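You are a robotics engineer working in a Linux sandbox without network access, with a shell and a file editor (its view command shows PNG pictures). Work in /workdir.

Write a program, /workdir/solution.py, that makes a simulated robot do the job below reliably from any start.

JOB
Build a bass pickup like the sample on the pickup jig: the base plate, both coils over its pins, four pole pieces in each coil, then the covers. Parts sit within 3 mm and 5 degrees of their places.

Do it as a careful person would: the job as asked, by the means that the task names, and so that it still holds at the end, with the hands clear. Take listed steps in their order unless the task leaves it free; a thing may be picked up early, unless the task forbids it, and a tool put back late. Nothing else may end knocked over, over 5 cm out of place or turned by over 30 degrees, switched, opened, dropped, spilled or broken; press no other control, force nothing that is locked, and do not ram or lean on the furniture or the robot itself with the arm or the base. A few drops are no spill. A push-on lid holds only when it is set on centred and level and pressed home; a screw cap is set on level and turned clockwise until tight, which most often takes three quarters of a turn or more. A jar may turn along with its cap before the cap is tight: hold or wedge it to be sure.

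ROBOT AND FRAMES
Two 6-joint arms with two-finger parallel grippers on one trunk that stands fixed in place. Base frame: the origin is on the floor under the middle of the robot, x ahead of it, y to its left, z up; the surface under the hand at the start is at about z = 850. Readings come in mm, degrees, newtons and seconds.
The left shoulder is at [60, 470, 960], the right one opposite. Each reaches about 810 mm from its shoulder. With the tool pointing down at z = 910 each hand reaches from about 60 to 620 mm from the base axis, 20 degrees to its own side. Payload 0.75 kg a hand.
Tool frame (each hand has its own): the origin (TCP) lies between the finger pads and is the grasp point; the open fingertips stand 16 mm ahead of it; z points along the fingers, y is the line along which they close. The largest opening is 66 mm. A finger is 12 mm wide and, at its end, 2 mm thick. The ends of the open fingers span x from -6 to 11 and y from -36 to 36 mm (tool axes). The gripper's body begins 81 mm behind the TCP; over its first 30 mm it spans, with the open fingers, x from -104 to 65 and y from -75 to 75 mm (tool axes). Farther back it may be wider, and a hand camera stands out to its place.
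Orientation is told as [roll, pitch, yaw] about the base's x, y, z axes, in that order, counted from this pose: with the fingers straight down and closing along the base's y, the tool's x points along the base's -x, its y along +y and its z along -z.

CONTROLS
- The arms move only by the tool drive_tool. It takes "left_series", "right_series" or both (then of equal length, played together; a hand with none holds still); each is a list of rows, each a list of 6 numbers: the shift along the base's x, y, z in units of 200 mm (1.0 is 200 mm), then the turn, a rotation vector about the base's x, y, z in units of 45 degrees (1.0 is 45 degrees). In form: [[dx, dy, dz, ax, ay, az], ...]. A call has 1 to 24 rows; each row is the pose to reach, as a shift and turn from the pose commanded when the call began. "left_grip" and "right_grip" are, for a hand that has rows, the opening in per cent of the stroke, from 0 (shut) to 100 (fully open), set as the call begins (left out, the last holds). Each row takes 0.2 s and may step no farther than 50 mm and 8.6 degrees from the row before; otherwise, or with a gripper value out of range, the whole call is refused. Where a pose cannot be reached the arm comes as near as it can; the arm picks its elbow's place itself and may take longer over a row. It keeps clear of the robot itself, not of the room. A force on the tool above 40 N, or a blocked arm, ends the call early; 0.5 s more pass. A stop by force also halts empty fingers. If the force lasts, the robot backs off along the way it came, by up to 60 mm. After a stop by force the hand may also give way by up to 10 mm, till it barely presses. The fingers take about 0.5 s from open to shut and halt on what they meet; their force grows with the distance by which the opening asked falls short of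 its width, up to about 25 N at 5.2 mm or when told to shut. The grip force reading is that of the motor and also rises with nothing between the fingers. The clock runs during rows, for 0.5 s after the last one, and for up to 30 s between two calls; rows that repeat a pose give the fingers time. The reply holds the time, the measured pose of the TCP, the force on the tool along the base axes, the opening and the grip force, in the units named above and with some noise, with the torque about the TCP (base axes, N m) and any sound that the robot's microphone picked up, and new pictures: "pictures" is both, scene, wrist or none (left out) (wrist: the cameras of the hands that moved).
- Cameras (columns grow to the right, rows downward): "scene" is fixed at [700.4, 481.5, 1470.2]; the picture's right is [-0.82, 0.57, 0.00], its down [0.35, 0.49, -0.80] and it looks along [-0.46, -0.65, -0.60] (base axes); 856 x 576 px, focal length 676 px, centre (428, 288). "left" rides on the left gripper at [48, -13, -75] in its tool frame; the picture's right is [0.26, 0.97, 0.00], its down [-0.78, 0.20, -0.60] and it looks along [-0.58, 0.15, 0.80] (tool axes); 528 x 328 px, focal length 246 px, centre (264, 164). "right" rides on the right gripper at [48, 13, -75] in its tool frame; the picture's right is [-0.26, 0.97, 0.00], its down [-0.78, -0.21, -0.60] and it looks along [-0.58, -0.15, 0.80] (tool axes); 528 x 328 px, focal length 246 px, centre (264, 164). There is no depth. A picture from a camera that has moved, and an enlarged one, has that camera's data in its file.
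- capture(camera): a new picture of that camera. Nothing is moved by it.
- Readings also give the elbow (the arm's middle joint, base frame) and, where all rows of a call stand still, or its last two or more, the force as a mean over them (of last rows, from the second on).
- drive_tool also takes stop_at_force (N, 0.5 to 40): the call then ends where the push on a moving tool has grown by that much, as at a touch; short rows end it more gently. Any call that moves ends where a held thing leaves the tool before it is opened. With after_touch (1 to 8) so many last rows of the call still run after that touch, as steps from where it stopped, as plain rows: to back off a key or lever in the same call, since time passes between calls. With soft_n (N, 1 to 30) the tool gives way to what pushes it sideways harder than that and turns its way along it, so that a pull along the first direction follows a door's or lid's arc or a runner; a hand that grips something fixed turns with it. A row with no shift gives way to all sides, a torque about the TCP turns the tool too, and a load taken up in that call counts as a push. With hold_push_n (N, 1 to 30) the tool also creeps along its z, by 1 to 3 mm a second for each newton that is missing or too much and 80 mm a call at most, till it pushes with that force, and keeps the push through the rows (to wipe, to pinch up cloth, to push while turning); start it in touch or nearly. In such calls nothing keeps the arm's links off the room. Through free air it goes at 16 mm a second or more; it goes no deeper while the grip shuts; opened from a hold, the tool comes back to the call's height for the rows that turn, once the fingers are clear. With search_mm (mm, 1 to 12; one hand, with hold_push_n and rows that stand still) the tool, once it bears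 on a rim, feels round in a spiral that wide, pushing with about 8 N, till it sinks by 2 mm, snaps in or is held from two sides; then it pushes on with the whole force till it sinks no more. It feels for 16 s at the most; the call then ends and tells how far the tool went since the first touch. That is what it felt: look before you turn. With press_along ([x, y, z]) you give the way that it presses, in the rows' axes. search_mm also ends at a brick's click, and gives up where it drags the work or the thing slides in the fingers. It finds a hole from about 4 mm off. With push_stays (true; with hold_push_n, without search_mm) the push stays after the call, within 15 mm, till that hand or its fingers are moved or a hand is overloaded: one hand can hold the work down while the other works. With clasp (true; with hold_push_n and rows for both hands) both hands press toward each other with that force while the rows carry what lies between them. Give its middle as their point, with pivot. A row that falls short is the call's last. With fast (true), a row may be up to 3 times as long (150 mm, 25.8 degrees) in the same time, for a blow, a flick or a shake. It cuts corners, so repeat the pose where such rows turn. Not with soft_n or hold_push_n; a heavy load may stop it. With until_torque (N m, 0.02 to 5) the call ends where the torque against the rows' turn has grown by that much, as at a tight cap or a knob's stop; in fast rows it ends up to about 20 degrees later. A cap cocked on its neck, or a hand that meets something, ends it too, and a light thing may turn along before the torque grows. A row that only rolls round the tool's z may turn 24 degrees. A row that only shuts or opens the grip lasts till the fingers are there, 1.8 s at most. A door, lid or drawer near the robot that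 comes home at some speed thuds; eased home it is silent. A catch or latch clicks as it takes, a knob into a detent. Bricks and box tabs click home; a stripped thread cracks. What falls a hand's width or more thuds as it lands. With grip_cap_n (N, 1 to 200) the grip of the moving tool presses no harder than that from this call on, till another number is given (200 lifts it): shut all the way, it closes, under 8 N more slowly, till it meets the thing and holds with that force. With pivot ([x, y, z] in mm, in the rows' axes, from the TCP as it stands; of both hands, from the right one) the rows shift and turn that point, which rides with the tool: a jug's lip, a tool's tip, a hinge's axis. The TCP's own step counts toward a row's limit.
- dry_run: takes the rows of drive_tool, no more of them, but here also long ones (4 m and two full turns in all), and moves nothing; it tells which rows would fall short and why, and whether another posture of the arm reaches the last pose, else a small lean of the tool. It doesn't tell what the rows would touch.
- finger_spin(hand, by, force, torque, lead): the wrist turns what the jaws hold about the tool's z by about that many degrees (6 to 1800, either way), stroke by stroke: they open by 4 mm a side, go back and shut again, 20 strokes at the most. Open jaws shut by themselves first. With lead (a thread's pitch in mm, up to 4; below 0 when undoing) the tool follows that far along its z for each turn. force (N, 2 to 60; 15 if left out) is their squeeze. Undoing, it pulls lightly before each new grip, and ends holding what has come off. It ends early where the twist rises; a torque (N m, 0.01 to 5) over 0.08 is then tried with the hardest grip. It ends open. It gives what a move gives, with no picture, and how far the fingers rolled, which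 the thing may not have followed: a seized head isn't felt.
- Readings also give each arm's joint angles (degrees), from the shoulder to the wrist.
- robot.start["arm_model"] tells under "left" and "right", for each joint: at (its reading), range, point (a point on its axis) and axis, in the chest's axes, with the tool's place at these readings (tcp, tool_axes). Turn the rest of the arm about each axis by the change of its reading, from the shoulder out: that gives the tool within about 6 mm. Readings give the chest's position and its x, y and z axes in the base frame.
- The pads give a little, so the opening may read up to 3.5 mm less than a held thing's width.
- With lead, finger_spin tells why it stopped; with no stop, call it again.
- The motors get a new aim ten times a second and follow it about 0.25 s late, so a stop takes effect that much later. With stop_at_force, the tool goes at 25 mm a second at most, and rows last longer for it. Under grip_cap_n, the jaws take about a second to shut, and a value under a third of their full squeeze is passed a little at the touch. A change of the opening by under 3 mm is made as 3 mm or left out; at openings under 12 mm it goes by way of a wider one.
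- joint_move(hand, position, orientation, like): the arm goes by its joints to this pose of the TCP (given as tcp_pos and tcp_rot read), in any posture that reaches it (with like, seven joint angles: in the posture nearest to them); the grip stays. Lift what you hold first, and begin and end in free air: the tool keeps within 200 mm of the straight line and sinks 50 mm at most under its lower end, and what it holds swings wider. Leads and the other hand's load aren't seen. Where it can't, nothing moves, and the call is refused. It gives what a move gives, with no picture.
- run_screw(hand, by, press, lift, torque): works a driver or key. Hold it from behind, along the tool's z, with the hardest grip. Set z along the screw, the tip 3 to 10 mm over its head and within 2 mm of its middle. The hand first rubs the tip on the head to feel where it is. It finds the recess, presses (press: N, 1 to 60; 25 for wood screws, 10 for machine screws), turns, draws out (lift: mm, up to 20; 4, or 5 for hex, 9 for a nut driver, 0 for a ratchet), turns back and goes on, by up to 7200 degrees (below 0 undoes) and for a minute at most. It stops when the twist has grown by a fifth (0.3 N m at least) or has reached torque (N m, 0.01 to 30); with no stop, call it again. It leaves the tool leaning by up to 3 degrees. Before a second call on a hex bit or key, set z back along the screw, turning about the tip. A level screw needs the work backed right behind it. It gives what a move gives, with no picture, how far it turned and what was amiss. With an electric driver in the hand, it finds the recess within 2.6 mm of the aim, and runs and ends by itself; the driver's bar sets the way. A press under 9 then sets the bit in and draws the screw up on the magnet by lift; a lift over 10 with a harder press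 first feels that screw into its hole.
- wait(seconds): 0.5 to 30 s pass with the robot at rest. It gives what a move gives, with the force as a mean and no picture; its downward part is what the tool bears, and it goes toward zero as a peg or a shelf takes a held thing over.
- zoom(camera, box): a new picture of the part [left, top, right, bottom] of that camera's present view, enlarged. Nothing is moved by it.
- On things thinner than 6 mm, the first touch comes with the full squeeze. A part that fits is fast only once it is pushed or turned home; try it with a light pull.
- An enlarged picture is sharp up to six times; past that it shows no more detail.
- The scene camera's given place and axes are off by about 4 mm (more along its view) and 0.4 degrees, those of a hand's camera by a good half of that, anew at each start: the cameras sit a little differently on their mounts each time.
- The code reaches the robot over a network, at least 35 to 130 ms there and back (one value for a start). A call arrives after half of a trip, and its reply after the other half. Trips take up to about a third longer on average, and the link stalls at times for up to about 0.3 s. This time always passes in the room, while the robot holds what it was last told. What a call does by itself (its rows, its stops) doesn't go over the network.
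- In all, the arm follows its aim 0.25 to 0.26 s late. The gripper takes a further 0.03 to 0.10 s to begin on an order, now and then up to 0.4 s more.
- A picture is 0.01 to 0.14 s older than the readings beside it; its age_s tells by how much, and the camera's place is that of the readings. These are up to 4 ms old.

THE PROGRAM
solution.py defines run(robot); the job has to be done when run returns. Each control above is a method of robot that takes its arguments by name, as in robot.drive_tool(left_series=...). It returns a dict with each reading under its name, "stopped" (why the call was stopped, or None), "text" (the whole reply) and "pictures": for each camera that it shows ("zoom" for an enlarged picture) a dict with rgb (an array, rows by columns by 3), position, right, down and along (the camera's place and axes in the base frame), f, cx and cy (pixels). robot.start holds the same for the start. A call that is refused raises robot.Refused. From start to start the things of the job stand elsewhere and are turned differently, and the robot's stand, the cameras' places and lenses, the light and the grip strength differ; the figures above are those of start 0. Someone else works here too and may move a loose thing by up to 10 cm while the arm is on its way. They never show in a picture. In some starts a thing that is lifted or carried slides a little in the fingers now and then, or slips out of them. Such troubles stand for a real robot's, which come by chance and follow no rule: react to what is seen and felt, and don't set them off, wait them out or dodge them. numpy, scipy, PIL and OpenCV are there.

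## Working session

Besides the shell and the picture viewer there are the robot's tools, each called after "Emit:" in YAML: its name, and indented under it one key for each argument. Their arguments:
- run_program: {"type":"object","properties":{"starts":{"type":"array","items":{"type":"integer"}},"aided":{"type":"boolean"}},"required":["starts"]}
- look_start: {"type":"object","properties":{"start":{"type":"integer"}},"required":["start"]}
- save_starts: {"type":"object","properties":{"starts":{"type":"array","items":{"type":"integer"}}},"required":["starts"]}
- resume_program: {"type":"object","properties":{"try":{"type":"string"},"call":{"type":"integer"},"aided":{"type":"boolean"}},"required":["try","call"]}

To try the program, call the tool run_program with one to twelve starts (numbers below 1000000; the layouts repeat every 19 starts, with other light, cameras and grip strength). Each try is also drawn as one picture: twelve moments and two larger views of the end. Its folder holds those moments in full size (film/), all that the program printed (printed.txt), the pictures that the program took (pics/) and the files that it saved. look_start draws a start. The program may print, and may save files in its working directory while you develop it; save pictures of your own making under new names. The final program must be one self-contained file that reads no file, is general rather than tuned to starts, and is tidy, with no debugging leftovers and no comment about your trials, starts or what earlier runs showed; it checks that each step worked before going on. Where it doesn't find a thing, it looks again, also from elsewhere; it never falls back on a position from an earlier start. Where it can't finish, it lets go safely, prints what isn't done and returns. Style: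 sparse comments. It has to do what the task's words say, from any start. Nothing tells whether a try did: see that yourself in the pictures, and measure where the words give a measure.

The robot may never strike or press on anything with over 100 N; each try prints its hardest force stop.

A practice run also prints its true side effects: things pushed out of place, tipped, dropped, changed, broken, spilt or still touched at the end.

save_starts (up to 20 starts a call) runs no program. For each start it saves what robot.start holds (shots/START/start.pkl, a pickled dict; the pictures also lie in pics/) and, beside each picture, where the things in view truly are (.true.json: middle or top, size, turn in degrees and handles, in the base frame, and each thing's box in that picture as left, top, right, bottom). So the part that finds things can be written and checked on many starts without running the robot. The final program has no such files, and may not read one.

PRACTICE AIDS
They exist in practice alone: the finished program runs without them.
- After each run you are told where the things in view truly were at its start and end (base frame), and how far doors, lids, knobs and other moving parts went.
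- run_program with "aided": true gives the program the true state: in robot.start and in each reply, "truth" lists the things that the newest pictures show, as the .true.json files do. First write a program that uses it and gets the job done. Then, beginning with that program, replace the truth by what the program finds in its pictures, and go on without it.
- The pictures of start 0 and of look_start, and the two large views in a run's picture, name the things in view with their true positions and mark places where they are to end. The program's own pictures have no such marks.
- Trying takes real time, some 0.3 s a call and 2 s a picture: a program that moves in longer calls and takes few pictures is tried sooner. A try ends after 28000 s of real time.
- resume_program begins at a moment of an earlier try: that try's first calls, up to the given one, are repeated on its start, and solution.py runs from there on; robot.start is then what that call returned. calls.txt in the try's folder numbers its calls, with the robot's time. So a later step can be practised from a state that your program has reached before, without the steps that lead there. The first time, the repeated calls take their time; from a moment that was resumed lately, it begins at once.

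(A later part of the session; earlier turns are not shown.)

```bash
cd /workdir; wc -l src/*.py; cat src/a_geom.py; cat w/build.sh
```

```text
  231 src/a_geom.py
  273 src/b_vis.py
  221 src/c_world.py
  182 src/d_find.py
  284 src/e_arm.py
  204 src/f_plan.py
  422 src/g_job.py
   94 src/z_dbg.py
 1911 total
"""Builds a bass pickup on its jig: base plate, two coils, eight pole pieces, two covers.

Known shapes are fitted to the edges in the pictures. One Kalman filter holds the poses of the
things together with the errors of the arms and cameras, so each look also calibrates the robot.
Lengths are in mm and angles in radians.
"""
import functools
import itertools

import cv2
import numpy as np
from numpy.linalg import inv, norm
from scipy import fft
from scipy.spatial import ConvexHull
from scipy.spatial.transform import Rotation

DEG = np.pi / 180
TABLE = 850.0
ALONG, _, UP = np.eye(3)


class Mishap(Exception):
    """A step did not work out."""


class Loss(Mishap):
    """A part is not where it should be."""


# ---------------------------------------------------------------- poses

def pose(R=None, p=(0, 0, 0)):
    T = np.eye(4)
    T[:3, 3] = p
    if R is not None:
        T[:3, :3] = R
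    return T


def turn(v):
    return Rotation.from_rotvec(v).as_matrix()


def flat(x, y, z, yaw=0.0):
    return pose(turn(UP * yaw), (x, y, z))


def raised(T, dz):
    return pose(p=UP * dz) @ T


def withdrawn(hand, distance):
    """The hand moved upward in the plane between its fingers."""
    return pose(p=distance * unit(UP - hand[:3, 1] * hand[2, 1])) @ hand


def apply(T, X):
    return np.asarray(X, float) @ T[:3, :3].T + T[:3, 3]


def twist(x):
    return pose(turn(x[3:]), x[:3])


def untwist(T):
    return np.r_[T[:3, 3], Rotation.from_matrix(T[:3, :3]).as_rotvec()]


def adjoint(T):
    R = T[:3, :3]
    return np.block([[R, np.cross(T[:3, 3], R.T).T], [np.zeros((3, 3)), R]])


def rebased(S, T):
    """The covariance of a twist about the frame T, as one about the frame that T is given in."""
    return adjoint(T) @ S @ adjoint(T).T


def yaw_of(T):
    return np.arctan2(T[1, 0], T[0, 0])


def top_side(T):
    """The frame's own direction that points up the most."""
    return np.sign(T[2, :3]) * (np.arange(3) == np.argmax(np.abs(T[2, :3])))


def is_askew(T):
    return np.abs(T[2, :3]).max() < 0.99


def is_lying(T):
    return abs(T[2, 2]) < 0.7


def unit(v):
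    return np.asarray(v, float) / (norm(v) + 1e-12)


def spread(*sigmas):
    """Covariance of a twist from three lengths and three angles in degrees."""
    return np.diag(np.square(np.array(sigmas) * [1, 1, 1, DEG, DEG, DEG]))


# ---------------------------------------------------------------- shapes
# An edge is a row of point, tangent and the normal of a face that has to be in view.
# Each shape has its origin in the middle of its underside and its length along x.

def line(a, b, n, face=UP):
    a, b = np.array(a, float), np.array(b, float)
    s = (np.arange(n)[:, None] + 0.75) / (n + 0.5)
    return np.hstack([a + s * (b - a), np.tile(np.r_[unit(b - a), face], (n, 1))])


def arc(x, y, z, r, n, middle=0.0, width=2 * np.pi, face=UP):
    a = middle + width * ((np.arange(n) + 0.5) / n - 0.5)
    out = np.stack([np.cos(a), np.sin(a), 0 * a], 1)
    return np.hstack([out * r + [x, y, z], np.cross(UP, out), np.tile(face, (n, 1))])


class Shape:
    def __init__(self, boxes, circles=(), step=2.5):
        """boxes: x, y, length, width, bottom, top; circles: x, y, z, radius, points."""
        edges = [arc(*c) for c in circles]
        for x, y, length, width, bottom, top in boxes:
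            corners = np.array([(-1, -1), (1, -1), (1, 1), (-1, 1)]) * [length / 2, width / 2] + [x, y]
            for a, b in zip(corners, np.roll(corners, -1, 0)):
                n = int(norm(b - a) / step)
                edges += [line([*a, top], [*b, top], n),
                          line([*a, bottom], [*b, bottom], n // 2, np.cross(unit([*(b - a), 0]), UP))]
        self.rows = np.vstack(edges)
        self.low = np.array([(x - l / 2, y - w / 2, z) for x, y, l, w, z, _ in boxes])
        self.high = np.array([(x + l / 2, y + w / 2, z) for x, y, l, w, _, z in boxes])
        self.size = self.high.max(0) * [2, 2, 1]
        self.corners = np.array(list(itertools.product((-0.5, 0.5), (-0.5, 0.5), (0, 1)))) * self.size
        sideways = np.c_[np.cross(self.rows[:, 3:6], UP)[:, :2] * 0.6, np.full(len(self.rows), -0.1)]
        inner = [self.distance(self.rows[:, :3] + sideways * [s, s, 1]) < 0 for s in (1, -1)]
        on_circle = np.arange(len(self.rows)) < sum(c[4] for c in circles)
        self.rows = self.rows[on_circle | ~(inner[0] & inner[1]) | (self.rows[:, 8] < 0.5)]

    def distance(self, X):
        outside = np.maximum(self.low - X[:, None], X[:, None] - self.high)
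        return (norm(np.maximum(outside, 0), axis=2) + np.minimum(outside.max(2), 0)).min(1)

    def in_view(self, eye):
        return self.visible(self.rows, eye)

    def visible(self, edges, eye):
        rays = eye - edges[:, :3]
        edges = edges[(rays * edges[:, 6:]).sum(1) > 0.15 * norm(rays, axis=1)]
        return edges[~self.hides(eye, edges[:, :3])]

    def hides(self, eye, X):
        rays = (X - eye)[:, None] + 1e-9
        a, b = (self.low + 0.3 - eye) / rays, (self.high - 0.3 - eye) / rays
        enter, leave = np.minimum(a, b).max(2), np.maximum(a, b).min(2)
        return ((enter < leave) & (enter < 1) & (leave > 0)).any(1)


class Block(Shape):
    """A box with holes through it, which may be seen from any side. It has a band round it or is hollow below."""

    def __init__(self, length, width, height, circles, band=(), wall=0.0):
        super().__init__([(0, 0, length, width, 0, height)], circles)
        ring = self.corners[[0, 4, 6, 2]]
        frame, marks = [line(a, a + height * UP, 6) for a in ring], [arc(*c, face=0.4 * UP) for c in circles]
        marks += [arc(x, y, height - wall if wall else 0, r, n, face=-0.4 * UP) for x, y, _, r, n in circles]
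        for a, b in zip(ring, np.roll(ring, -1, 0)):
            n = int(norm(b - a) / 2.5)
            frame += [line(a + z * UP, b + z * UP, n // 2 if band else n) for z in (0, height)]
            marks += [line(a + z * UP, b + z * UP, n, np.cross(unit(b - a), UP)) for z in band]
            marks += [line(a - wall * np.sign(a), b - wall * np.sign(b), n, -UP)] * bool(wall)
        self.frame, self.marks, self.shell = np.vstack(frame), np.vstack(marks), self
        tilts = [*itertools.product(range(0, 181 if wall else 91, 18), range(-40, 41, 20)), (0, 90)]
        self.tumbles = Rotation.from_euler('xyz', [(*t, yaw) for t in tilts for yaw in range(0, 360, 6)], degrees=True).as_matrix()
        if wall:
            self.shell = Shape([(0, 0, length, width, height - wall, height)]
                               + [((length - wall) / 2 * s, 0, wall, width, 0, height) for s in SIDES]
                               + [(0, (width - wall) / 2 * s, length, wall, 0, height) for s in SIDES])

    def all_in_view(self, eye):
        self.frame[:, 6:] = unit(eye)
        return self.shell.visible(np.vstack([self.frame, self.marks]), eye)


class Rod(Shape):
    """A chamfered cylinder, whose outline depends on where it is seen from."""

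    def __init__(self, radius, length, chamfer):
        self.radius, self.length, self.chamfer = radius, length, chamfer
        super().__init__([(0, 0, 2 * radius, 2 * radius, 0, length)])

    def distance(self, X):
        outside = np.c_[norm(X[:, :2], axis=1) - self.radius, np.abs(X[:, 2] - self.length / 2) - self.length / 2]
        return norm(np.maximum(outside, 0), axis=1) + np.minimum(outside.max(1), 0)

    def in_view(self, eye):
        r, c = self.radius, self.chamfer
        near, far, out = (self.length, 0, 1) if eye[2] > self.length / 2 else (0, self.length, -1)
        face, toward = unit(eye), np.arctan2(eye[1], eye[0])
        side = r * np.array([-np.sin(toward), np.cos(toward)])
        steep = abs(eye[2] - near) / norm(eye - UP * near)
        rows = [line([*s, near - out * c], [*s, far + out * c], 12, face) for s in (side, -side)]
        rows.append(arc(0, 0, far + out * c, r, 8, toward, 2.6, face))
        if steep > 0.3:
            rows.append(arc(0, 0, near, r - c, 20, face=face))
        rows.append(arc(0, 0, near - out * c, r, 12, toward, 2 * np.pi if steep > 0.8 else 3.4, face))
        return np.vstack(rows)


SIDES = (1, -1)
BLOCKS = ('coil', 'cover')
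WIDTHS = {'plate': 34.0, 'coil': 24.0, 'cover': 30.0, 'pole': 8.0}
BORES = (-18, -6, 6, 18)
SOCKETS = [(x, y) for x in (-60, -20, 20, 60) for y in (-20, 20)]
SOCKET_FLOOR = 8.0
REST_HEIGHT = 13.0
SHAPES = {
    'jig': Shape([(0, 0, 190, 85, 0, 12)] + [(40.2 * s, -17 * s, 80, 22, 12, 20) for s in SIDES],
                 [c for s in SIDES for c in ((73 * s, 26 * s, 12, 4, 10), (73 * s, -17 * s, 27.2, 2, 8))], 4.5),
    'plate': Shape([(37 * s, -17 * s, 86, 33.6, 0, 3) for s in SIDES] + [(0, 0, 32, 20, 0, 3)],
                   [(73 * s, -17 * s, 3, 2.65, 12) for s in SIDES], 3.5),
    'rest': Shape([(0, 0, 150, 60, 0, 6)] + [(40 * s, -17 * s, 48, 18, 6, 13) for s in SIDES], step=4),
    'holder': Shape([(0, 0, 160, 70, 0, 14)], [(x, y, 14, 4.75, 10) for x, y in SOCKETS], 4.5),
    'coil': Block(62, 24, 14, [(x, 0, 14, 4.35, 16) for x in BORES] + [(27 * s, 0, 14, 1.85, 8) for s in SIDES], (1.4, 12.6)),
    'cover': Block(68, 30, 16.3, [(x, 0, 16.3, 4.8, 16) for x in BORES], wall=2.2),
    'pole': Rod(4.0, 19.0, 0.9),
    'sample': Shape([(0, 0, 170, 75, 0, 8), (0, 39.5, 100, 3, 0, 55)] + [(37 * s, -17 * s, 86, 33.6, 8, 11) for s in SIDES]
                    + [(30 * s, -17 * s, 68, 30, 11, 27.3) for s in SIDES],
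                    [(30 * s + x, -17 * s, 27.3, 4.8, 14) for s in SIDES for x in BORES], 3.5),
}
#!/bin/sh
cd /workdir/src
if [ "$1" = final ]; then cat [a-y]_*.py > ../solution.py; else cat [a-z]_*.py > ../solution.py; fi
python3 -c "import ast;ast.parse(open('/workdir/solution.py').read())" && wc -l ../solution.py
```

```bash
cd /workdir; cat src/f_plan.py
```

```text
# ---------------------------------------------------------------- planning

# Where the fingertips may go in the thing's frame, best first.
GRIPS = {'plate': [(28, -17, -3.0), (40, -17, -3.0), (28, -17, 0.3)],
         'coil': [(0, 0, 5.0), (0, 0, 9.0), (18, 0, 8.0), (-18, 0, 8.0)],
         'cover': [(0, 0, 6.5), (0, 0, 11.0), (20, 0, 10.0), (-20, 0, 10.0)],
         'pole': [(0, 0, 8.5), (0, 0, 12.0), (0, 0, 15.0)]}
# How far a part goes over or into what takes it.
ENTRY = {'plate': 8.5, 'coil': 6.0, 'cover': 14.0, 'pole': 14.0}
# The cost of a pose in which the hand would just brush something; it is never planned.
BRUSHING = 50.0
HALF_TURN = [np.eye(4), flat(0, 0, 0, np.pi)]
ALL_ROUND = [flat(0, 0, 0, yaw) for yaw in np.arange(0, 2 * np.pi, np.pi / 12)]
UPSIDE_DOWN = pose(turn([np.pi, 0, 0]), 19 * UP)


def turning_grasps(size, up, then):
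    """Grasps of a block that has one side up, and is to have that or a neighbouring side up."""
    ahead = then if up @ then == 0 else UP if up[0] else ALONG
    frame = pose(np.stack([ahead, np.cross(up, ahead), up], 1), UP * size[2] / 2)
    length, width, height = np.abs(size @ frame[:3, :3]) / 2
    if up @ then < 0 or width > 20:
        return []
    if up @ then == 0:
        ways = [((max(length - 10, 0), 0, max(height - 9, 0)), lean, abs(lean - 45) / 10) for lean in (45, 38, 52, 32, 58)]
    else:
        ways = [((x * length, 0, height - depth), lean, 3 * abs(x) + 12 / depth + abs(lean) / 6)
                for x in (0, 0.55, -0.55) for depth in (9, 5) for lean in (0, 20, -20)]
    return sorted([(frame @ pose(turn([0, lean * DEG, 0]) @ DOWN, point) @ S, cost)
                   for point, lean, cost in ways for S in HALF_TURN], key=lambda grasp: grasp[1])


def grasps(kind, source, target):
    """Poses of the hand in the thing's frame, each with its cost, cheapest first."""
    if kind in BLOCKS and top_side(source)[2] + top_side(target)[2] < 2:
        return turning_grasps(SHAPES[kind].size, top_side(source), top_side(target))
    if is_lying(target):
        return [(pose(turn([0, lean * DEG, 0]) @ DOWN, (-2.0 * np.sign(lean), 0, 9.5)), abs(abs(lean) - 90) / 6)
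                for lean in (90, -90, 78, -78, 102, -102)]
    found = []
    leans = (-40, 50, 40, -50) if is_lying(source) else (0, -6, 6, -12, 12, -18, 18, -24, 24, -30, 30)
    for (rank, point), lean in itertools.product(enumerate(GRIPS[kind]), leans):
        R = turn([0, lean * DEG, 0]) @ DOWN
        shift = np.array([10, 0, 5]) * abs(R[0, 2]) * (kind == 'plate')
        found.append((pose(R, point + shift), min(abs(lean), 30) / 6 + 1.2 * rank))
    return sorted(found, key=lambda grasp: grasp[1])


def twins(kind, T):
    """The poses that are the same as T for a thing of this kind."""
    if kind != 'pole':
        return [T @ S for S in HALF_TURN] if top_side(T)[2] else [T]
    ends = [T, T @ UPSIDE_DOWN]
    if is_lying(T):
        level = unit(np.cross(UP, T[:3, 2]))
        return [pose(np.stack([np.cross(s * level, E[:3, 2]), s * level, E[:3, 2]], 1), E[:3, 3]) for E in ends for s in SIDES]
    return [ends[int(T[2, 2] < 0)] @ S for S in ALL_ROUND]


def stances(kind, side):
    """Poses of a part that rests above the origin with the given side up, turned all ways."""
    size = SHAPES[kind].size
    R = np.stack([np.roll(side, 1), np.cross(side, np.roll(side, 1)), side])
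    return [S @ pose(R, UP * abs(size @ side) / 2 - R[:, 2] * size[2] / 2) for S in ALL_ROUND[::3]]


def outside(hull, X):
    return (X[:, :2] @ hull.equations[:, :2].T + hull.equations[:, 2]).max(1)


class Goal:
    """Where a part has to go: on a parent thing, or on a free spot of the table."""

    def __init__(self, kind, local, parent=None):
        self.kind, self.local, self.parent = kind, local, parent
        self.entry = ENTRY[kind] if parent else 0.0
        self.part = None

    @property
    def T(self):
        return self.parent.T @ self.local if self.parent else self.local

    def options(self):
        return [self.T @ S for S in HALF_TURN] if self.parent else twins(self.kind, self.T)

    def drop(self, grasp):
        """How far above its place a part is let go, as the fingers cannot follow it into a bore."""
        if self.kind != 'pole':
            return 0.0
        return max(0.0, self.entry + 2 - apply(grasp, finger_section(8, 0))[:, 2].min()) * bool(self.parent)

    def nearest(self, thing):
        return max(self.options(), key=lambda T: np.sum(T[:3, :3] * thing.T[:3, :3]))

    def miss(self, thing):
        """How far the top of a part is beside and above where it belongs; a tilt counts as far as it lifts the part."""
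        top = thing.shape.corners[1::2] * ([0, 0, 1] if self.kind == 'pole' else 1)
        miss = apply(thing.T, top) - apply(self.nearest(thing), top)
        return norm(miss[:, :2], axis=1).max(), min(miss[:, 2].max(), 2 * miss[:, 2].mean())

    def holds(self, thing):
        aside, above = self.miss(thing)
        return aside < 2.5 and -6 < above < 2.2


class Planner:
    def __init__(self, world, arms):
        self.world, self.arms = world, arms
        self.outlines = np.zeros((0, 2))
        self.bench = self.charted = self.roughness = None

    def chart(self, picture=None):
        """Only the table between the things found is taken as known, and as free where it looks bare."""
        self.outlines = np.vstack([self.outlines] + [t.corners[:, :2] for t in self.world.things])
        self.bench = ConvexHull(self.outlines)
        self.charted = ConvexHull(np.vstack([self.outlines] + [arm.shoulder[:2] for arm in self.arms]))
        if picture:
            uv = picture.pixels(apply(inv(picture.source.T), ground_grid(BENCH, TABLE, 2)))
            edges = cv2.morphologyEx(sample(picture.soft(1.5), uv), cv2.MORPH_GRADIENT, np.ones((3, 3))).max(2)
            self.roughness = cv2.dilate(np.where(picture.shows(uv), np.minimum(edges, 60), 40), np.ones((15, 15)))

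    def strain(self, arm, hand, width, thing):
        """The cost of having the hand at a pose; infinite if it cannot be there."""
        if not (arm.reaches(hand) and arm.reaches(raised(hand, 30))):
            return np.inf
        fingers, body = (apply(hand, points) for points in hand_points(width))
        points = np.vstack([fingers, body - 6 * UP])
        points = points[points[:, 2] < TABLE + 65]
        gap = min(self.world.clearance(points, [thing]) - 0.8, points[:, 2].min(initial=np.inf) - TABLE + 0.6,
                  45 - outside(self.charted, points).max(initial=0))
        if gap < 0:
            return BRUSHING - gap if gap > -2 else np.inf
        tightness = max(0.0, 12 / (self.world.clearance(points + 5 * UP, [thing]) + 0.5) - 1.8)
        return tightness + 0.1 * abs(arm.joints(hand)[5]) + 3 * abs(hand[2, 1]) + max(0, norm(arm.wrist(hand)) - 560) / 15

    def aims(self, arm, thing, goal, grasp):
        """The cost of putting the held thing into each of the goal's equal poses."""
        hands = [raised(T @ grasp, goal.drop(grasp)) for T in goal.options()]
        return [self.strain(arm, hand, span(thing.kind, grasp) + 6, thing)
                + max(0, norm(arm.wrist(hand)) - 540) / 12 * bool(goal.parent) for hand in hands]

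    def plan(self, arm, thing, goal, T):
        """Cost, grasp, pose meant and opening for the best way to take the thing from T to the goal."""
        best, bound, sources = (np.inf, None, None, None), BRUSHING, twins(thing.kind, T)
        if max(norm((place[:3, 3] - arm.shoulder)[:2]) for place in (T, goal.T)) > 780:
            return best
        for grasp, cost in grasps(thing.kind, T, goal.T):
            cost *= 1.0 if goal.parent else 0.4
            for opening, penalty in (span(thing.kind, grasp) + 12, 0), (span(thing.kind, grasp) + 6, 1.5):
                if cost + penalty < bound:
                    strains = [self.strain(arm, source @ grasp, opening, thing) for source in sources]
                    total = cost + penalty + min(strains)
                    if total < bound:
                        total += min(self.aims(arm, thing, goal, grasp))
                    if total < bound:
                        best, bound = (total, grasp, sources[np.argmin(strains)], opening), total
        return best

    def free_spots(self, thing, arms, count):
        """Places on the table with room for the thing, best first for the given arms."""
        jig, (length, width, _) = self.world.of_kind('jig')[0], thing.shape.size
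        grid, roughness = ground_grid(BENCH, TABLE + 2, 8).reshape(-1, 3), self.roughness[::4, ::4].ravel()
        others = [t for t in self.world.things if t is not thing]
        gap = np.min([[t.distance(X) for t in others] + [8 - outside(self.bench, X)]
                      for X in (grid + k * (length - width) * jig.T[:3, 0] for k in (-0.5, 0, 0.5))], axis=(0, 1))
        room = max(0.7 * width, 0.5 * length * thing.tumbled) + 10
        cost = 150 / np.maximum(gap - room + 8, 1) + norm(grid - jig.middle, axis=1) / 80 + roughness / 15
        for arm in arms:
            cost += np.maximum(0, norm((grid - arm.shoulder)[:, :2], axis=1) - 540) / 10
        spots = [raised(rest.T, REST_HEIGHT) for rest in self.world.of_kind('rest') if thing.kind == 'plate']
        for k in np.argsort(cost):
            if len(spots) < count and gap[k] > room and all(norm(grid[k] - T[:3, 3]) > 50 for T in spots):
                spots.append(flat(*grid[k, :2], TABLE, yaw_of(jig.T)))
        return [Goal(thing.kind, T) for T in spots]

    def route(self, thing, goal):
        """Cost, arm and goal of the next move: straight to the goal, or to a spot where it can be taken better."""
        best = np.inf, None, None
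        for arm in [] if thing.tumbled or (thing.kind == 'pole' and not thing.upright) else self.arms:
            best = min(best, (self.plan(arm, thing, goal, thing.T)[0], arm, goal), key=lambda route: route[0])
        for first, second in itertools.product(self.arms, repeat=2) if best[0] > 5 else []:
            for spot in self.free_spots(thing, (first, second), 4):
                cost = 3 + self.plan(second, thing, goal, spot.T)[0] if best[0] > 6 else np.inf
                if cost < best[0]:
                    best = min(best, (cost + self.plan(first, thing, spot, thing.T)[0], first, spot), key=lambda route: route[0])
        return self.turn_over(thing) if np.isinf(best[0]) else best

    def turn_over(self, thing):
        """A route that puts a fallen part down where and how it can be righted; a block goes by way of its end."""
        ladder, upright = [], [np.eye(4)]
        if thing.tumbled:
            on_end = stances(thing.kind, ALONG) + stances(thing.kind, -ALONG)
            ladder = [(on_end, upright), (stances(thing.kind, top_side(thing.T)), on_end[::2])]
        elif thing.kind == 'pole' and is_lying(thing.T):
            ladder = [(stances('pole', ALONG), upright)]
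        for (now, later), first, second in itertools.product(ladder, self.arms, self.arms):
            for spot, stance in itertools.product(self.free_spots(thing, (first, second), 3), now):
                laid = Goal(thing.kind, spot.T @ stance)
                cost = self.plan(first, thing, laid, thing.T)[0]
                if cost < BRUSHING and any(self.plan(second, thing, Goal(thing.kind, spot.T @ T), laid.T)[0] < 8 for T in later):
                    return 10 + cost, first, laid
        return np.inf, None, None
```

```bash
cd /workdir; cat src/g_job.py
```

```text
# ---------------------------------------------------------------- the job

# How a thing may sit in the fingers, about the fingertips: as it was picked, after a slide and after a knock.
HELD = spread(0.6, 0.1, 0.5, 0.2, 0.3, 0.2)
SLID = HELD + spread(0.8, 0, 3, 0, 0, 0)
KNOCKED = SLID + spread(0, 0, 0, 2, 7, 0)
MOVED = spread(6, 6, 0, 0, 0, 8)
UNSEATED = spread(1, 1, 3, 3, 3, 1)
JOSTLED = spread(0.3, 0.3, 0, 0, 0, 0.2)
SHIFTS = [(0, 0), (0, 0), (0.9, 0), (-0.9, 0), (0, 0.9), (0, -0.9)]


class Job:
    def __init__(self, robot):
        self.world = World()
        self.scene = Scene(robot, self.world)
        self.arms = [Arm(robot, self.world, side) for side in ('right', 'left')]
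        self.planner = Planner(self.world, self.arms)
        self.goals = []
        self.false_spots = []
        self.slants = itertools.cycle((0, 25, -25))

    # ------------------------------------------------------------ looking

    def make_way(self, arm):
        for other in self.arms:
            if other is not arm:
                other.park()

    def survey(self, swing=0.0):
        for arm in self.arms:
            arm.park(swing)
        return self.scene.panorama(BENCH)

    def view(self, arm, point, turned, distance):
        """Brings the camera to where the point shows beyond the open fingertips, if the arm gets there."""
        outward = unit(np.r_[(point - arm.shoulder)[:2], 0])
        ahead = arm.eye[:3, 3] + distance * unit([-0.33, -0.1 * np.sign(arm.eye[1, 3]), 1])
        for lean in range(0, 50, 5):
            R = turn(np.cross(outward, UP) * lean * DEG) @ turn(UP * (np.arctan2(outward[1], outward[0]) + turned * DEG)) @ DOWN
            hand = pose(R, point - R @ ahead)
            hand = raised(hand, max(0, TABLE + 80 - arm.lowest(hand)))
            if arm.reaches(hand):
                self.make_way(arm)
                arm.travel(hand)
                if arm.width < STROKE - 2:
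                    arm.grip(STROKE)
                return arm.knows_fingers or arm.find_fingers()
        return False

    def nearest_arms(self, point):
        return sorted(self.arms, key=lambda arm: norm(point - arm.shoulder))

    def landmarks(self, picture, skip=()):
        """Learns from the larger things in the picture; tells which were seen."""
        order = [t for kind in COUNTS for t in self.world.of_kind(kind) if kind not in ('pole', 'sample', 'rest')]
        return [t for t in order if t not in skip and norm(t.T[:3, 3] - picture.source.hand[:3, 3]) < 190
                and self.world.see(picture, t)]

    def calibrate(self, arm):
        """Looks at a large thing from three sides, which tells the errors of the arm's joints."""
        seen = 0
        for landmark in [t for kind in ('jig', 'holder', 'plate') for t in self.world.of_kind(kind)]:
            for turned, distance, shift in (0, 190, 0), (-80, 175, 30), (80, 175, -30), (20, 215, 50), (-30, 180, -50):
                point = apply(landmark.T, [shift, 0, 12])
                if seen < 3 and norm((landmark.middle - arm.shoulder)[:2]) < 720 and self.view(arm, point, turned, distance):
                    picture = arm.look()
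                    if self.world.see(picture, landmark, spread(3, 3, 0, 0, 0, 1)):
                        self.landmarks(picture, [landmark])
                        detect(self.world, picture, 'sample', square(landmark.middle, 260))
                        seen += 1
        arm.calibrated = seen > 0

    def recheck(self, picture, seen):
        """Drops the loose blocks near a lost part that do not show, as its fall may have knocked them away."""
        world = self.world
        for thing in [t for t in world.things if t.kind in BLOCKS and not t.placed and t not in seen]:
            if (world.lost_at is not None and norm((thing.middle - world.lost_at)[:2]) < 60
                    and not world.see(picture, thing, thing.own(MOVED))):
                world.remove(thing)

    def examine(self, kind, point, reach, turned=0):
        """Looks for missing things around a point with a hand's camera; returns the doubtful places."""
        for arm in self.nearest_arms(point) if self.world.lacks(kind) else []:
            if self.view(arm, point, turned, 160 + reach):
                area = square(point, reach + SHAPES[kind].size[0] / 2)
                picture = arm.look(np.array(list(itertools.product(area[:2], area[2:], [TABLE + 10]))), 8)
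                self.recheck(picture, self.landmarks(picture))
                return detect(self.world, picture, kind, area, askew=True)
        return []

    def search(self, kind):
        """Looks for missing things where one was lost, in the fixed camera, and then all over the bench."""
        world, tried, slant = self.world, [], next(self.slants)
        near = np.r_[(np.mean([t.middle for t in world.things] or [[400, 0, 0]], axis=0)
                      if world.lost_at is None else world.lost_at)[:2], TABLE + 10]

        def follow(hints):
            for point in hints:
                if all(norm(point - other) > 20 for other in tried):
                    tried.append(point)
                    for turned in 0, 70, -70:
                        if not self.examine(kind, point, 25, turned + slant):
                            break

        def on_bench(points, margin):
            bench = self.planner.bench
            return [p for p in points if bench is None or outside(bench, p[None])[0] < margin]

        if world.lost_at is not None:
            follow(self.examine(kind, near, 50, slant - 35)[:1])
        for swing in 0, 50 * DEG:
            if world.lacks(kind):
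                picture = self.survey(swing)
                follow(on_bench(detect(world, picture, kind, avoid=self.false_spots), 110)[:4])
                if kind == 'pole':
                    follow(on_bench(detect(world, picture, kind, askew=True, least=np.inf), 110)[:6])
        sweep = on_bench(ground_grid(BENCH, TABLE + 10, 90).reshape(-1, 3), 70)
        for point in sorted(sweep, key=lambda p: norm(p - near)):
            follow(self.examine(kind, point, 55)[:1])
        world.lost_at = None

    def in_hand(self, arm, picture, knocked):
        """Measures how the thing sits in the fingers, and masks it in the picture."""
        thing, bare = arm.held, picture.masked(np.zeros(picture.mask.shape))

        def outline(at):
            edges = self.world.outline(thing, None, at)
            return edges[~arm.fingers_hide(apply(at, edges[:, :3]))]

        across = np.abs(arm.taken[:3, 1].round())
        pads = pose(np.stack([ALONG, across, np.cross(ALONG, across)], 1), arm.taken[:3, 3])
        fits = [locate(bare, inv(arm.taken @ arm.eye), rebased(S, pads), outline, 0.5) for S in (HELD, SLID, KNOCKED)]
        handicaps = 0, 0.02, 0.03 if thing.kind != 'pole' else 0.06 if knocked else 0.15
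        fit = fits[np.argmax([fit.quality - handicap for fit, handicap in zip(fits, handicaps)])]
        if fit.quality > 0.27:
            arm.grasp = inv(arm.eye @ fit.M)
        mask, M = picture.mask.astype(np.uint8), inv(arm.eye) @ inv(arm.grasp)
        for low, high in zip(thing.shape.low, thing.shape.high):
            fill_outline(mask, picture.pixels(apply(M, list(itertools.product(*zip(low - 0.4, high + 0.4))))))
        return picture.masked(mask)

    def sight(self, arm, goal, knocked=False):
        """One picture of the held part and of what it goes on."""
        points = apply(arm.hand @ inv(arm.grasp), arm.held.shape.corners)
        picture = arm.look(np.vstack([points, goal.parent.corners]), 6) if goal.parent else arm.look(points, 20)
        return self.landmarks(self.in_hand(arm, picture, knocked))

    # ------------------------------------------------------------ handling

    def claim(self, thing, picture):
        """Counts a part as placed if it sits in an open goal, and measures it anew as lying level there."""
        for goal in self.goals:
            if goal.part is None and goal.kind == thing.kind and not thing.placed and goal.holds(thing):
                goal.part, thing.placed = thing, True
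                self.world.put(thing, goal.nearest(thing), 2 * JOSTLED, goal.parent)
                self.world.see(picture, thing)
        return thing.placed

    def pick(self, arm, thing, goal):
        """Tells whether the thing was taken; it is not if it has to be planned anew or is in its place."""
        _, grasp, source, opening = self.planner.plan(arm, thing, goal, thing.T)
        local, before = inv(thing.T) @ source, thing.corners
        out = (withdrawn(source @ grasp, 1) - source @ grasp)[:3, 3]
        depth = ((thing.corners - (source @ grasp)[:3, 3]) @ out).max()
        self.make_way(arm)
        for height, margin in (36, 22), (9, 7):
            arm.travel(withdrawn(thing.T @ local @ grasp, depth + height))
            if abs(arm.width - opening) > 2:
                arm.grip(opening)
            picture = arm.look(thing.corners, margin)
            if not self.world.see(picture, thing, thing.own(PROPPED if is_askew(thing.T) else MOVED)):
                self.false_spots.append(thing.middle)
                raise self.world.lose(thing, thing.middle, 'is not where it was')
            if self.claim(thing, picture):
                return False
            shifted = norm(thing.corners - before, axis=1).max() > 3
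            if shifted and self.planner.strain(arm, thing.T @ local @ grasp, opening, thing) > BRUSHING:
                return False
        hand = thing.T @ local @ grasp
        arm.settle(withdrawn(hand, depth + 2), 0.7, 2)
        if not arm.lower(hand):
            raise Mishap(f'something is in the way of the {thing.kind}')
        arm.settle(hand, 0.6, 2)
        arm.grip(0)
        thing.T = thing.T @ local
        arm.held, arm.taken = thing, inv(thing.T) @ arm.hand
        arm.taken[:3, 3] += grasp[:3, 1] * (grasp[:3, 1] @ (grasp - arm.taken)[:3, 3])
        arm.grasp = arm.taken
        self.world.remove(thing)
        arm.check_hold()
        arm.rise(26)
        return True

    def jostle(self):
        for goal in self.goals:
            if goal.part and goal.kind != 'pole':
                self.world.loosen(goal.part, JOSTLED)

    def insert(self, arm, goal, hand_at):
        """Lines the part up and tries it lightly, a little to each side in turn, till it goes in."""
        for attempt, shift in enumerate(SHIFTS):
            arm.move(hand_at(goal.entry + 7, shift))
            arm.settle(hand_at(goal.entry + 3, shift), 0.5, 2)
            self.sight(arm, goal, knocked=attempt % 2 == 1)
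            arm.settle(hand_at(goal.entry + 2.5, shift), 0.4, 4)
            end = goal.drop(arm.grasp) - 0.4
            home = arm.lower(hand_at(max(goal.entry - 3, end), shift)) and arm.lower(hand_at(end, shift))
            self.jostle()
            if home:
                return
            arm.rise(hand_at(goal.entry + 9)[2, 3] - arm.hand[2, 3])
        raise Mishap(f'the {goal.kind} does not go home')

    def confirm(self, arm, thing, goal):
        """Looks at a part that was let go, from a second side if need be."""
        slack = thing.own(UNSEATED if goal.parent else MOVED / 4)
        for again in False, True:
            if not again or self.view(arm, thing.middle, 60, 170):
                picture = arm.look(np.vstack([thing.corners, (goal.parent or thing).corners]), 10)
                self.landmarks(picture, [thing])
                if self.world.see(picture, thing, slack):
                    return self.claim(thing, picture)
        raise self.world.lose(thing, thing.middle, 'is not where it was put')

    def press(self, arm, thing, hand):
        """Pushes down, with the fingertips, a part that has stopped short of its place."""
        arm.travel(raised(hand, 25))
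        arm.grip(0 if thing.kind == 'pole' else 16)
        arm.settle(raised(hand, 14), 0.6, 3)
        arm.lower(raised(hand, -1))
        arm.rise(24)
        arm.grip(WIDTHS[thing.kind] + 12)
        self.world.loosen(thing, UNSEATED)

    def approach(self, arm, goal):
        """Brings the held part over its goal and looks at both; tells which way round it is to go."""
        for back, height in (0, 16), (30, 16), (0, 45):
            costs = self.planner.aims(arm, arm.held, goal, arm.grasp)
            if np.isinf(min(costs)):
                raise Mishap(f'the {goal.kind} cannot be put there as it is held')
            way = np.argmin(costs)
            hand = raised(goal.options()[way] @ arm.grasp, goal.entry + height)
            arm.travel(pose(p=back * unit(hand[:3, 0] * [1, 1, 0])) @ hand)
            seen = self.sight(arm, goal) or goal.parent is None
            if seen and np.isfinite(self.planner.aims(arm, arm.held, goal, arm.grasp)[way]):
                return way
        raise Mishap(f'the place for the {goal.kind} is not to be seen')

    def deliver(self, arm, goal):
        way = self.approach(arm, goal)
        local = inv(goal.T) @ goal.options()[way]

        def hand_at(height, shift=(0, 0)):
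            return raised(goal.T @ flat(*shift, 0) @ local @ arm.grasp, height)

        if arm.offset(hand_at(0))[0] > 6:
            arm.travel(hand_at(goal.entry + 16))
        if goal.parent:
            self.insert(arm, goal, hand_at)
        else:
            arm.settle(hand_at(4), 1.0, 2)
            arm.lower(hand_at(-1.2))
        arm.move(raised(arm.hand, -0.2), free=False)

    def place(self, arm, goal):
        thing, tumbled = arm.held, arm.held.tumbled
        try:
            self.deliver(arm, goal)
        except Loss:
            # A part that leaves the fingers right over its goal may well have fallen into it.
            if norm((arm.hand @ inv(arm.grasp) - goal.T)[:2, 3]) > 5:
                raise
        arm.held, thing.T = None, arm.hand @ inv(arm.grasp)
        arm.grip(span(goal.kind, arm.taken) + 7)
        self.world.put(thing, goal.nearest(thing), 2 * JOSTLED if goal.parent else MOVED / 16, goal.parent)
        arm.rise(24)
        if tumbled:
            arm.rise(20)
            self.world.forget(thing, thing.middle)
        elif not self.confirm(arm, thing, goal) and goal.parent:
            aside, above = goal.miss(thing)
            if aside < 2 and 0 < above < goal.entry - 1:
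                self.press(arm, thing, goal.nearest(thing) @ pose(arm.grasp[:3, :3], thing.shape.size[2] * UP))
                self.confirm(arm, thing, goal)
            if not thing.placed:
                raise Mishap(f'the {goal.kind} does not sit in its place')

    def set_aside(self, arm):
        for spot in self.planner.free_spots(arm.held, [arm], 3) if arm.held and not arm.held.tumbled else []:
            if min(self.planner.aims(arm, arm.held, spot, arm.grasp)) < BRUSHING:
                return self.place(arm, spot)

    def let_go(self, arm):
        """Puts what the hand still holds back where it came from, and lifts the hand clear."""
        thing = arm.held
        if thing:
            arm.travel(raised(thing.T @ arm.taken, 20))
            arm.settle(raised(thing.T @ arm.taken, 8))
            arm.lower(thing.T @ arm.taken)
            arm.held = None
            self.world.put(thing, thing.T, MOVED / 16)
        if thing or arm.lowest(arm.hand) < self.world.carry - 25:
            arm.grip(max(arm.width + 6, 14))
            arm.rise(30)

    def clear_hands(self):
        for arm, step in itertools.product(self.arms, (self.set_aside, self.let_go)):
            try:
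                step(arm)
            except Mishap as mishap:
                print('While letting go:', mishap)

    def advance(self, goal):
        """One move of a loose part toward the goal."""
        def loose():
            return [t for t in self.world.of_kind(goal.kind) if not t.placed]

        def in_the_way(thing):
            return thing.tumbled or self.world.of_kind('jig')[0].distance((thing.middle * [1, 1, 0] + TABLE * UP)[None])[0] < 10

        if self.world.lost_at is not None or not loose():
            self.search(goal.kind)
            self.planner.chart()
        best = np.inf, None, None, None
        for thing in sorted(loose(), key=lambda t: (not in_the_way(t), t.failures, norm(t.middle - goal.T[:3, 3]))):
            if best[0] > 9:
                cost, arm, stop = self.planner.route(thing, goal)
                best = min(best, (cost - 100 * in_the_way(thing), arm, stop, thing), key=lambda route: route[0])
        _, arm, stop, thing = best
        if thing is None:
            for thing in loose():
                self.world.forget(thing, thing.middle)
            raise Mishap(f'no {goal.kind} is within reach')
        try:
            if self.pick(arm, thing, stop):
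                self.place(arm, stop)
        except Mishap:
            thing.failures += 1
            raise

    def fill(self, goals):
        """Works till each goal holds a part, and returns the parts."""
        self.goals += [goal for goal in goals if goal not in self.goals]
        mishaps = 0
        for _ in range(4 * len(goals) + 12):
            goal = next((goal for goal in goals if goal.part is None), None)
            if goal is None:
                return [goal.part for goal in goals]
            try:
                self.advance(goal)
            except Mishap as mishap:
                mishaps += 1
                if mishaps > 5 + len(goals):
                    raise
                print('Trying again:', mishap)
                self.clear_hands()
                if any(arm.held for arm in self.arms):
                    raise
        raise Mishap(f'a {goals[0].kind} does not get to its place')

    def prepare(self):
        world, picture = self.world, self.survey()
        for kind in 'jig', 'sample', 'holder', 'plate', 'rest':
            detect(world, picture, kind, least=0.36 if kind == 'sample' else 0.42)
        self.search('jig')
        if world.lacks('jig'):
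            raise Mishap('the jig is not to be found')
        for arm in reversed(self.arms):
            self.calibrate(arm)
        self.arms[:] = [arm for arm in self.arms if arm.calibrated]
        for kind in 'cover', 'coil', 'pole':
            detect(world, picture, kind, least=0.36 if kind == 'pole' else 0.42)
        self.planner.chart(picture)
        for kind in 'holder', 'plate', 'cover', 'coil', 'pole':
            self.search(kind)
        self.planner.chart()

    def review(self, goals):
        """A last look, after which parts that are seen out of place count as loose again."""
        jig = self.world.of_kind('jig')[0]
        for arm in self.nearest_arms(jig.middle):
            if self.view(arm, jig.middle, 0, 200):
                picture = arm.look(jig.corners, 10)
                self.world.see(picture, jig)
                for goal in goals:
                    if self.world.see(picture, goal.part, UNSEATED) and not goal.holds(goal.part):
                        goal.part.placed, goal.part = False, None
                return

    def build(self):
        self.prepare()
        plate, = self.fill([Goal('plate', flat(0, 0, 20), self.world.of_kind('jig')[0])])
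        coils = self.fill([Goal('coil', flat(30 * s, -17 * s, 3), plate) for s in SIDES])
        self.fill([Goal('pole', flat(x, 0, 0), coil) for coil in coils for x in BORES])
        covers = [Goal('cover', np.eye(4), coil) for coil in coils]
        self.fill(covers)
        self.review(covers)
        self.fill(covers)

    def finish(self):
        self.clear_hands()
        for arm in self.arms:
            try:
                arm.park()
            except Mishap as mishap:
                print('While parking:', mishap)
        for kind in GRIPS:
            missing = COUNTS[kind] - sum(goal.kind == kind and goal.part is not None for goal in self.goals)
            if missing:
                print(f'Not done: {missing} of {COUNTS[kind]} {kind} parts are not in place.')


def run(robot):
    job = Job(robot)
    try:
        job.build()
    except Mishap as mishap:
        print('Stopped:', mishap)
    job.finish()
```

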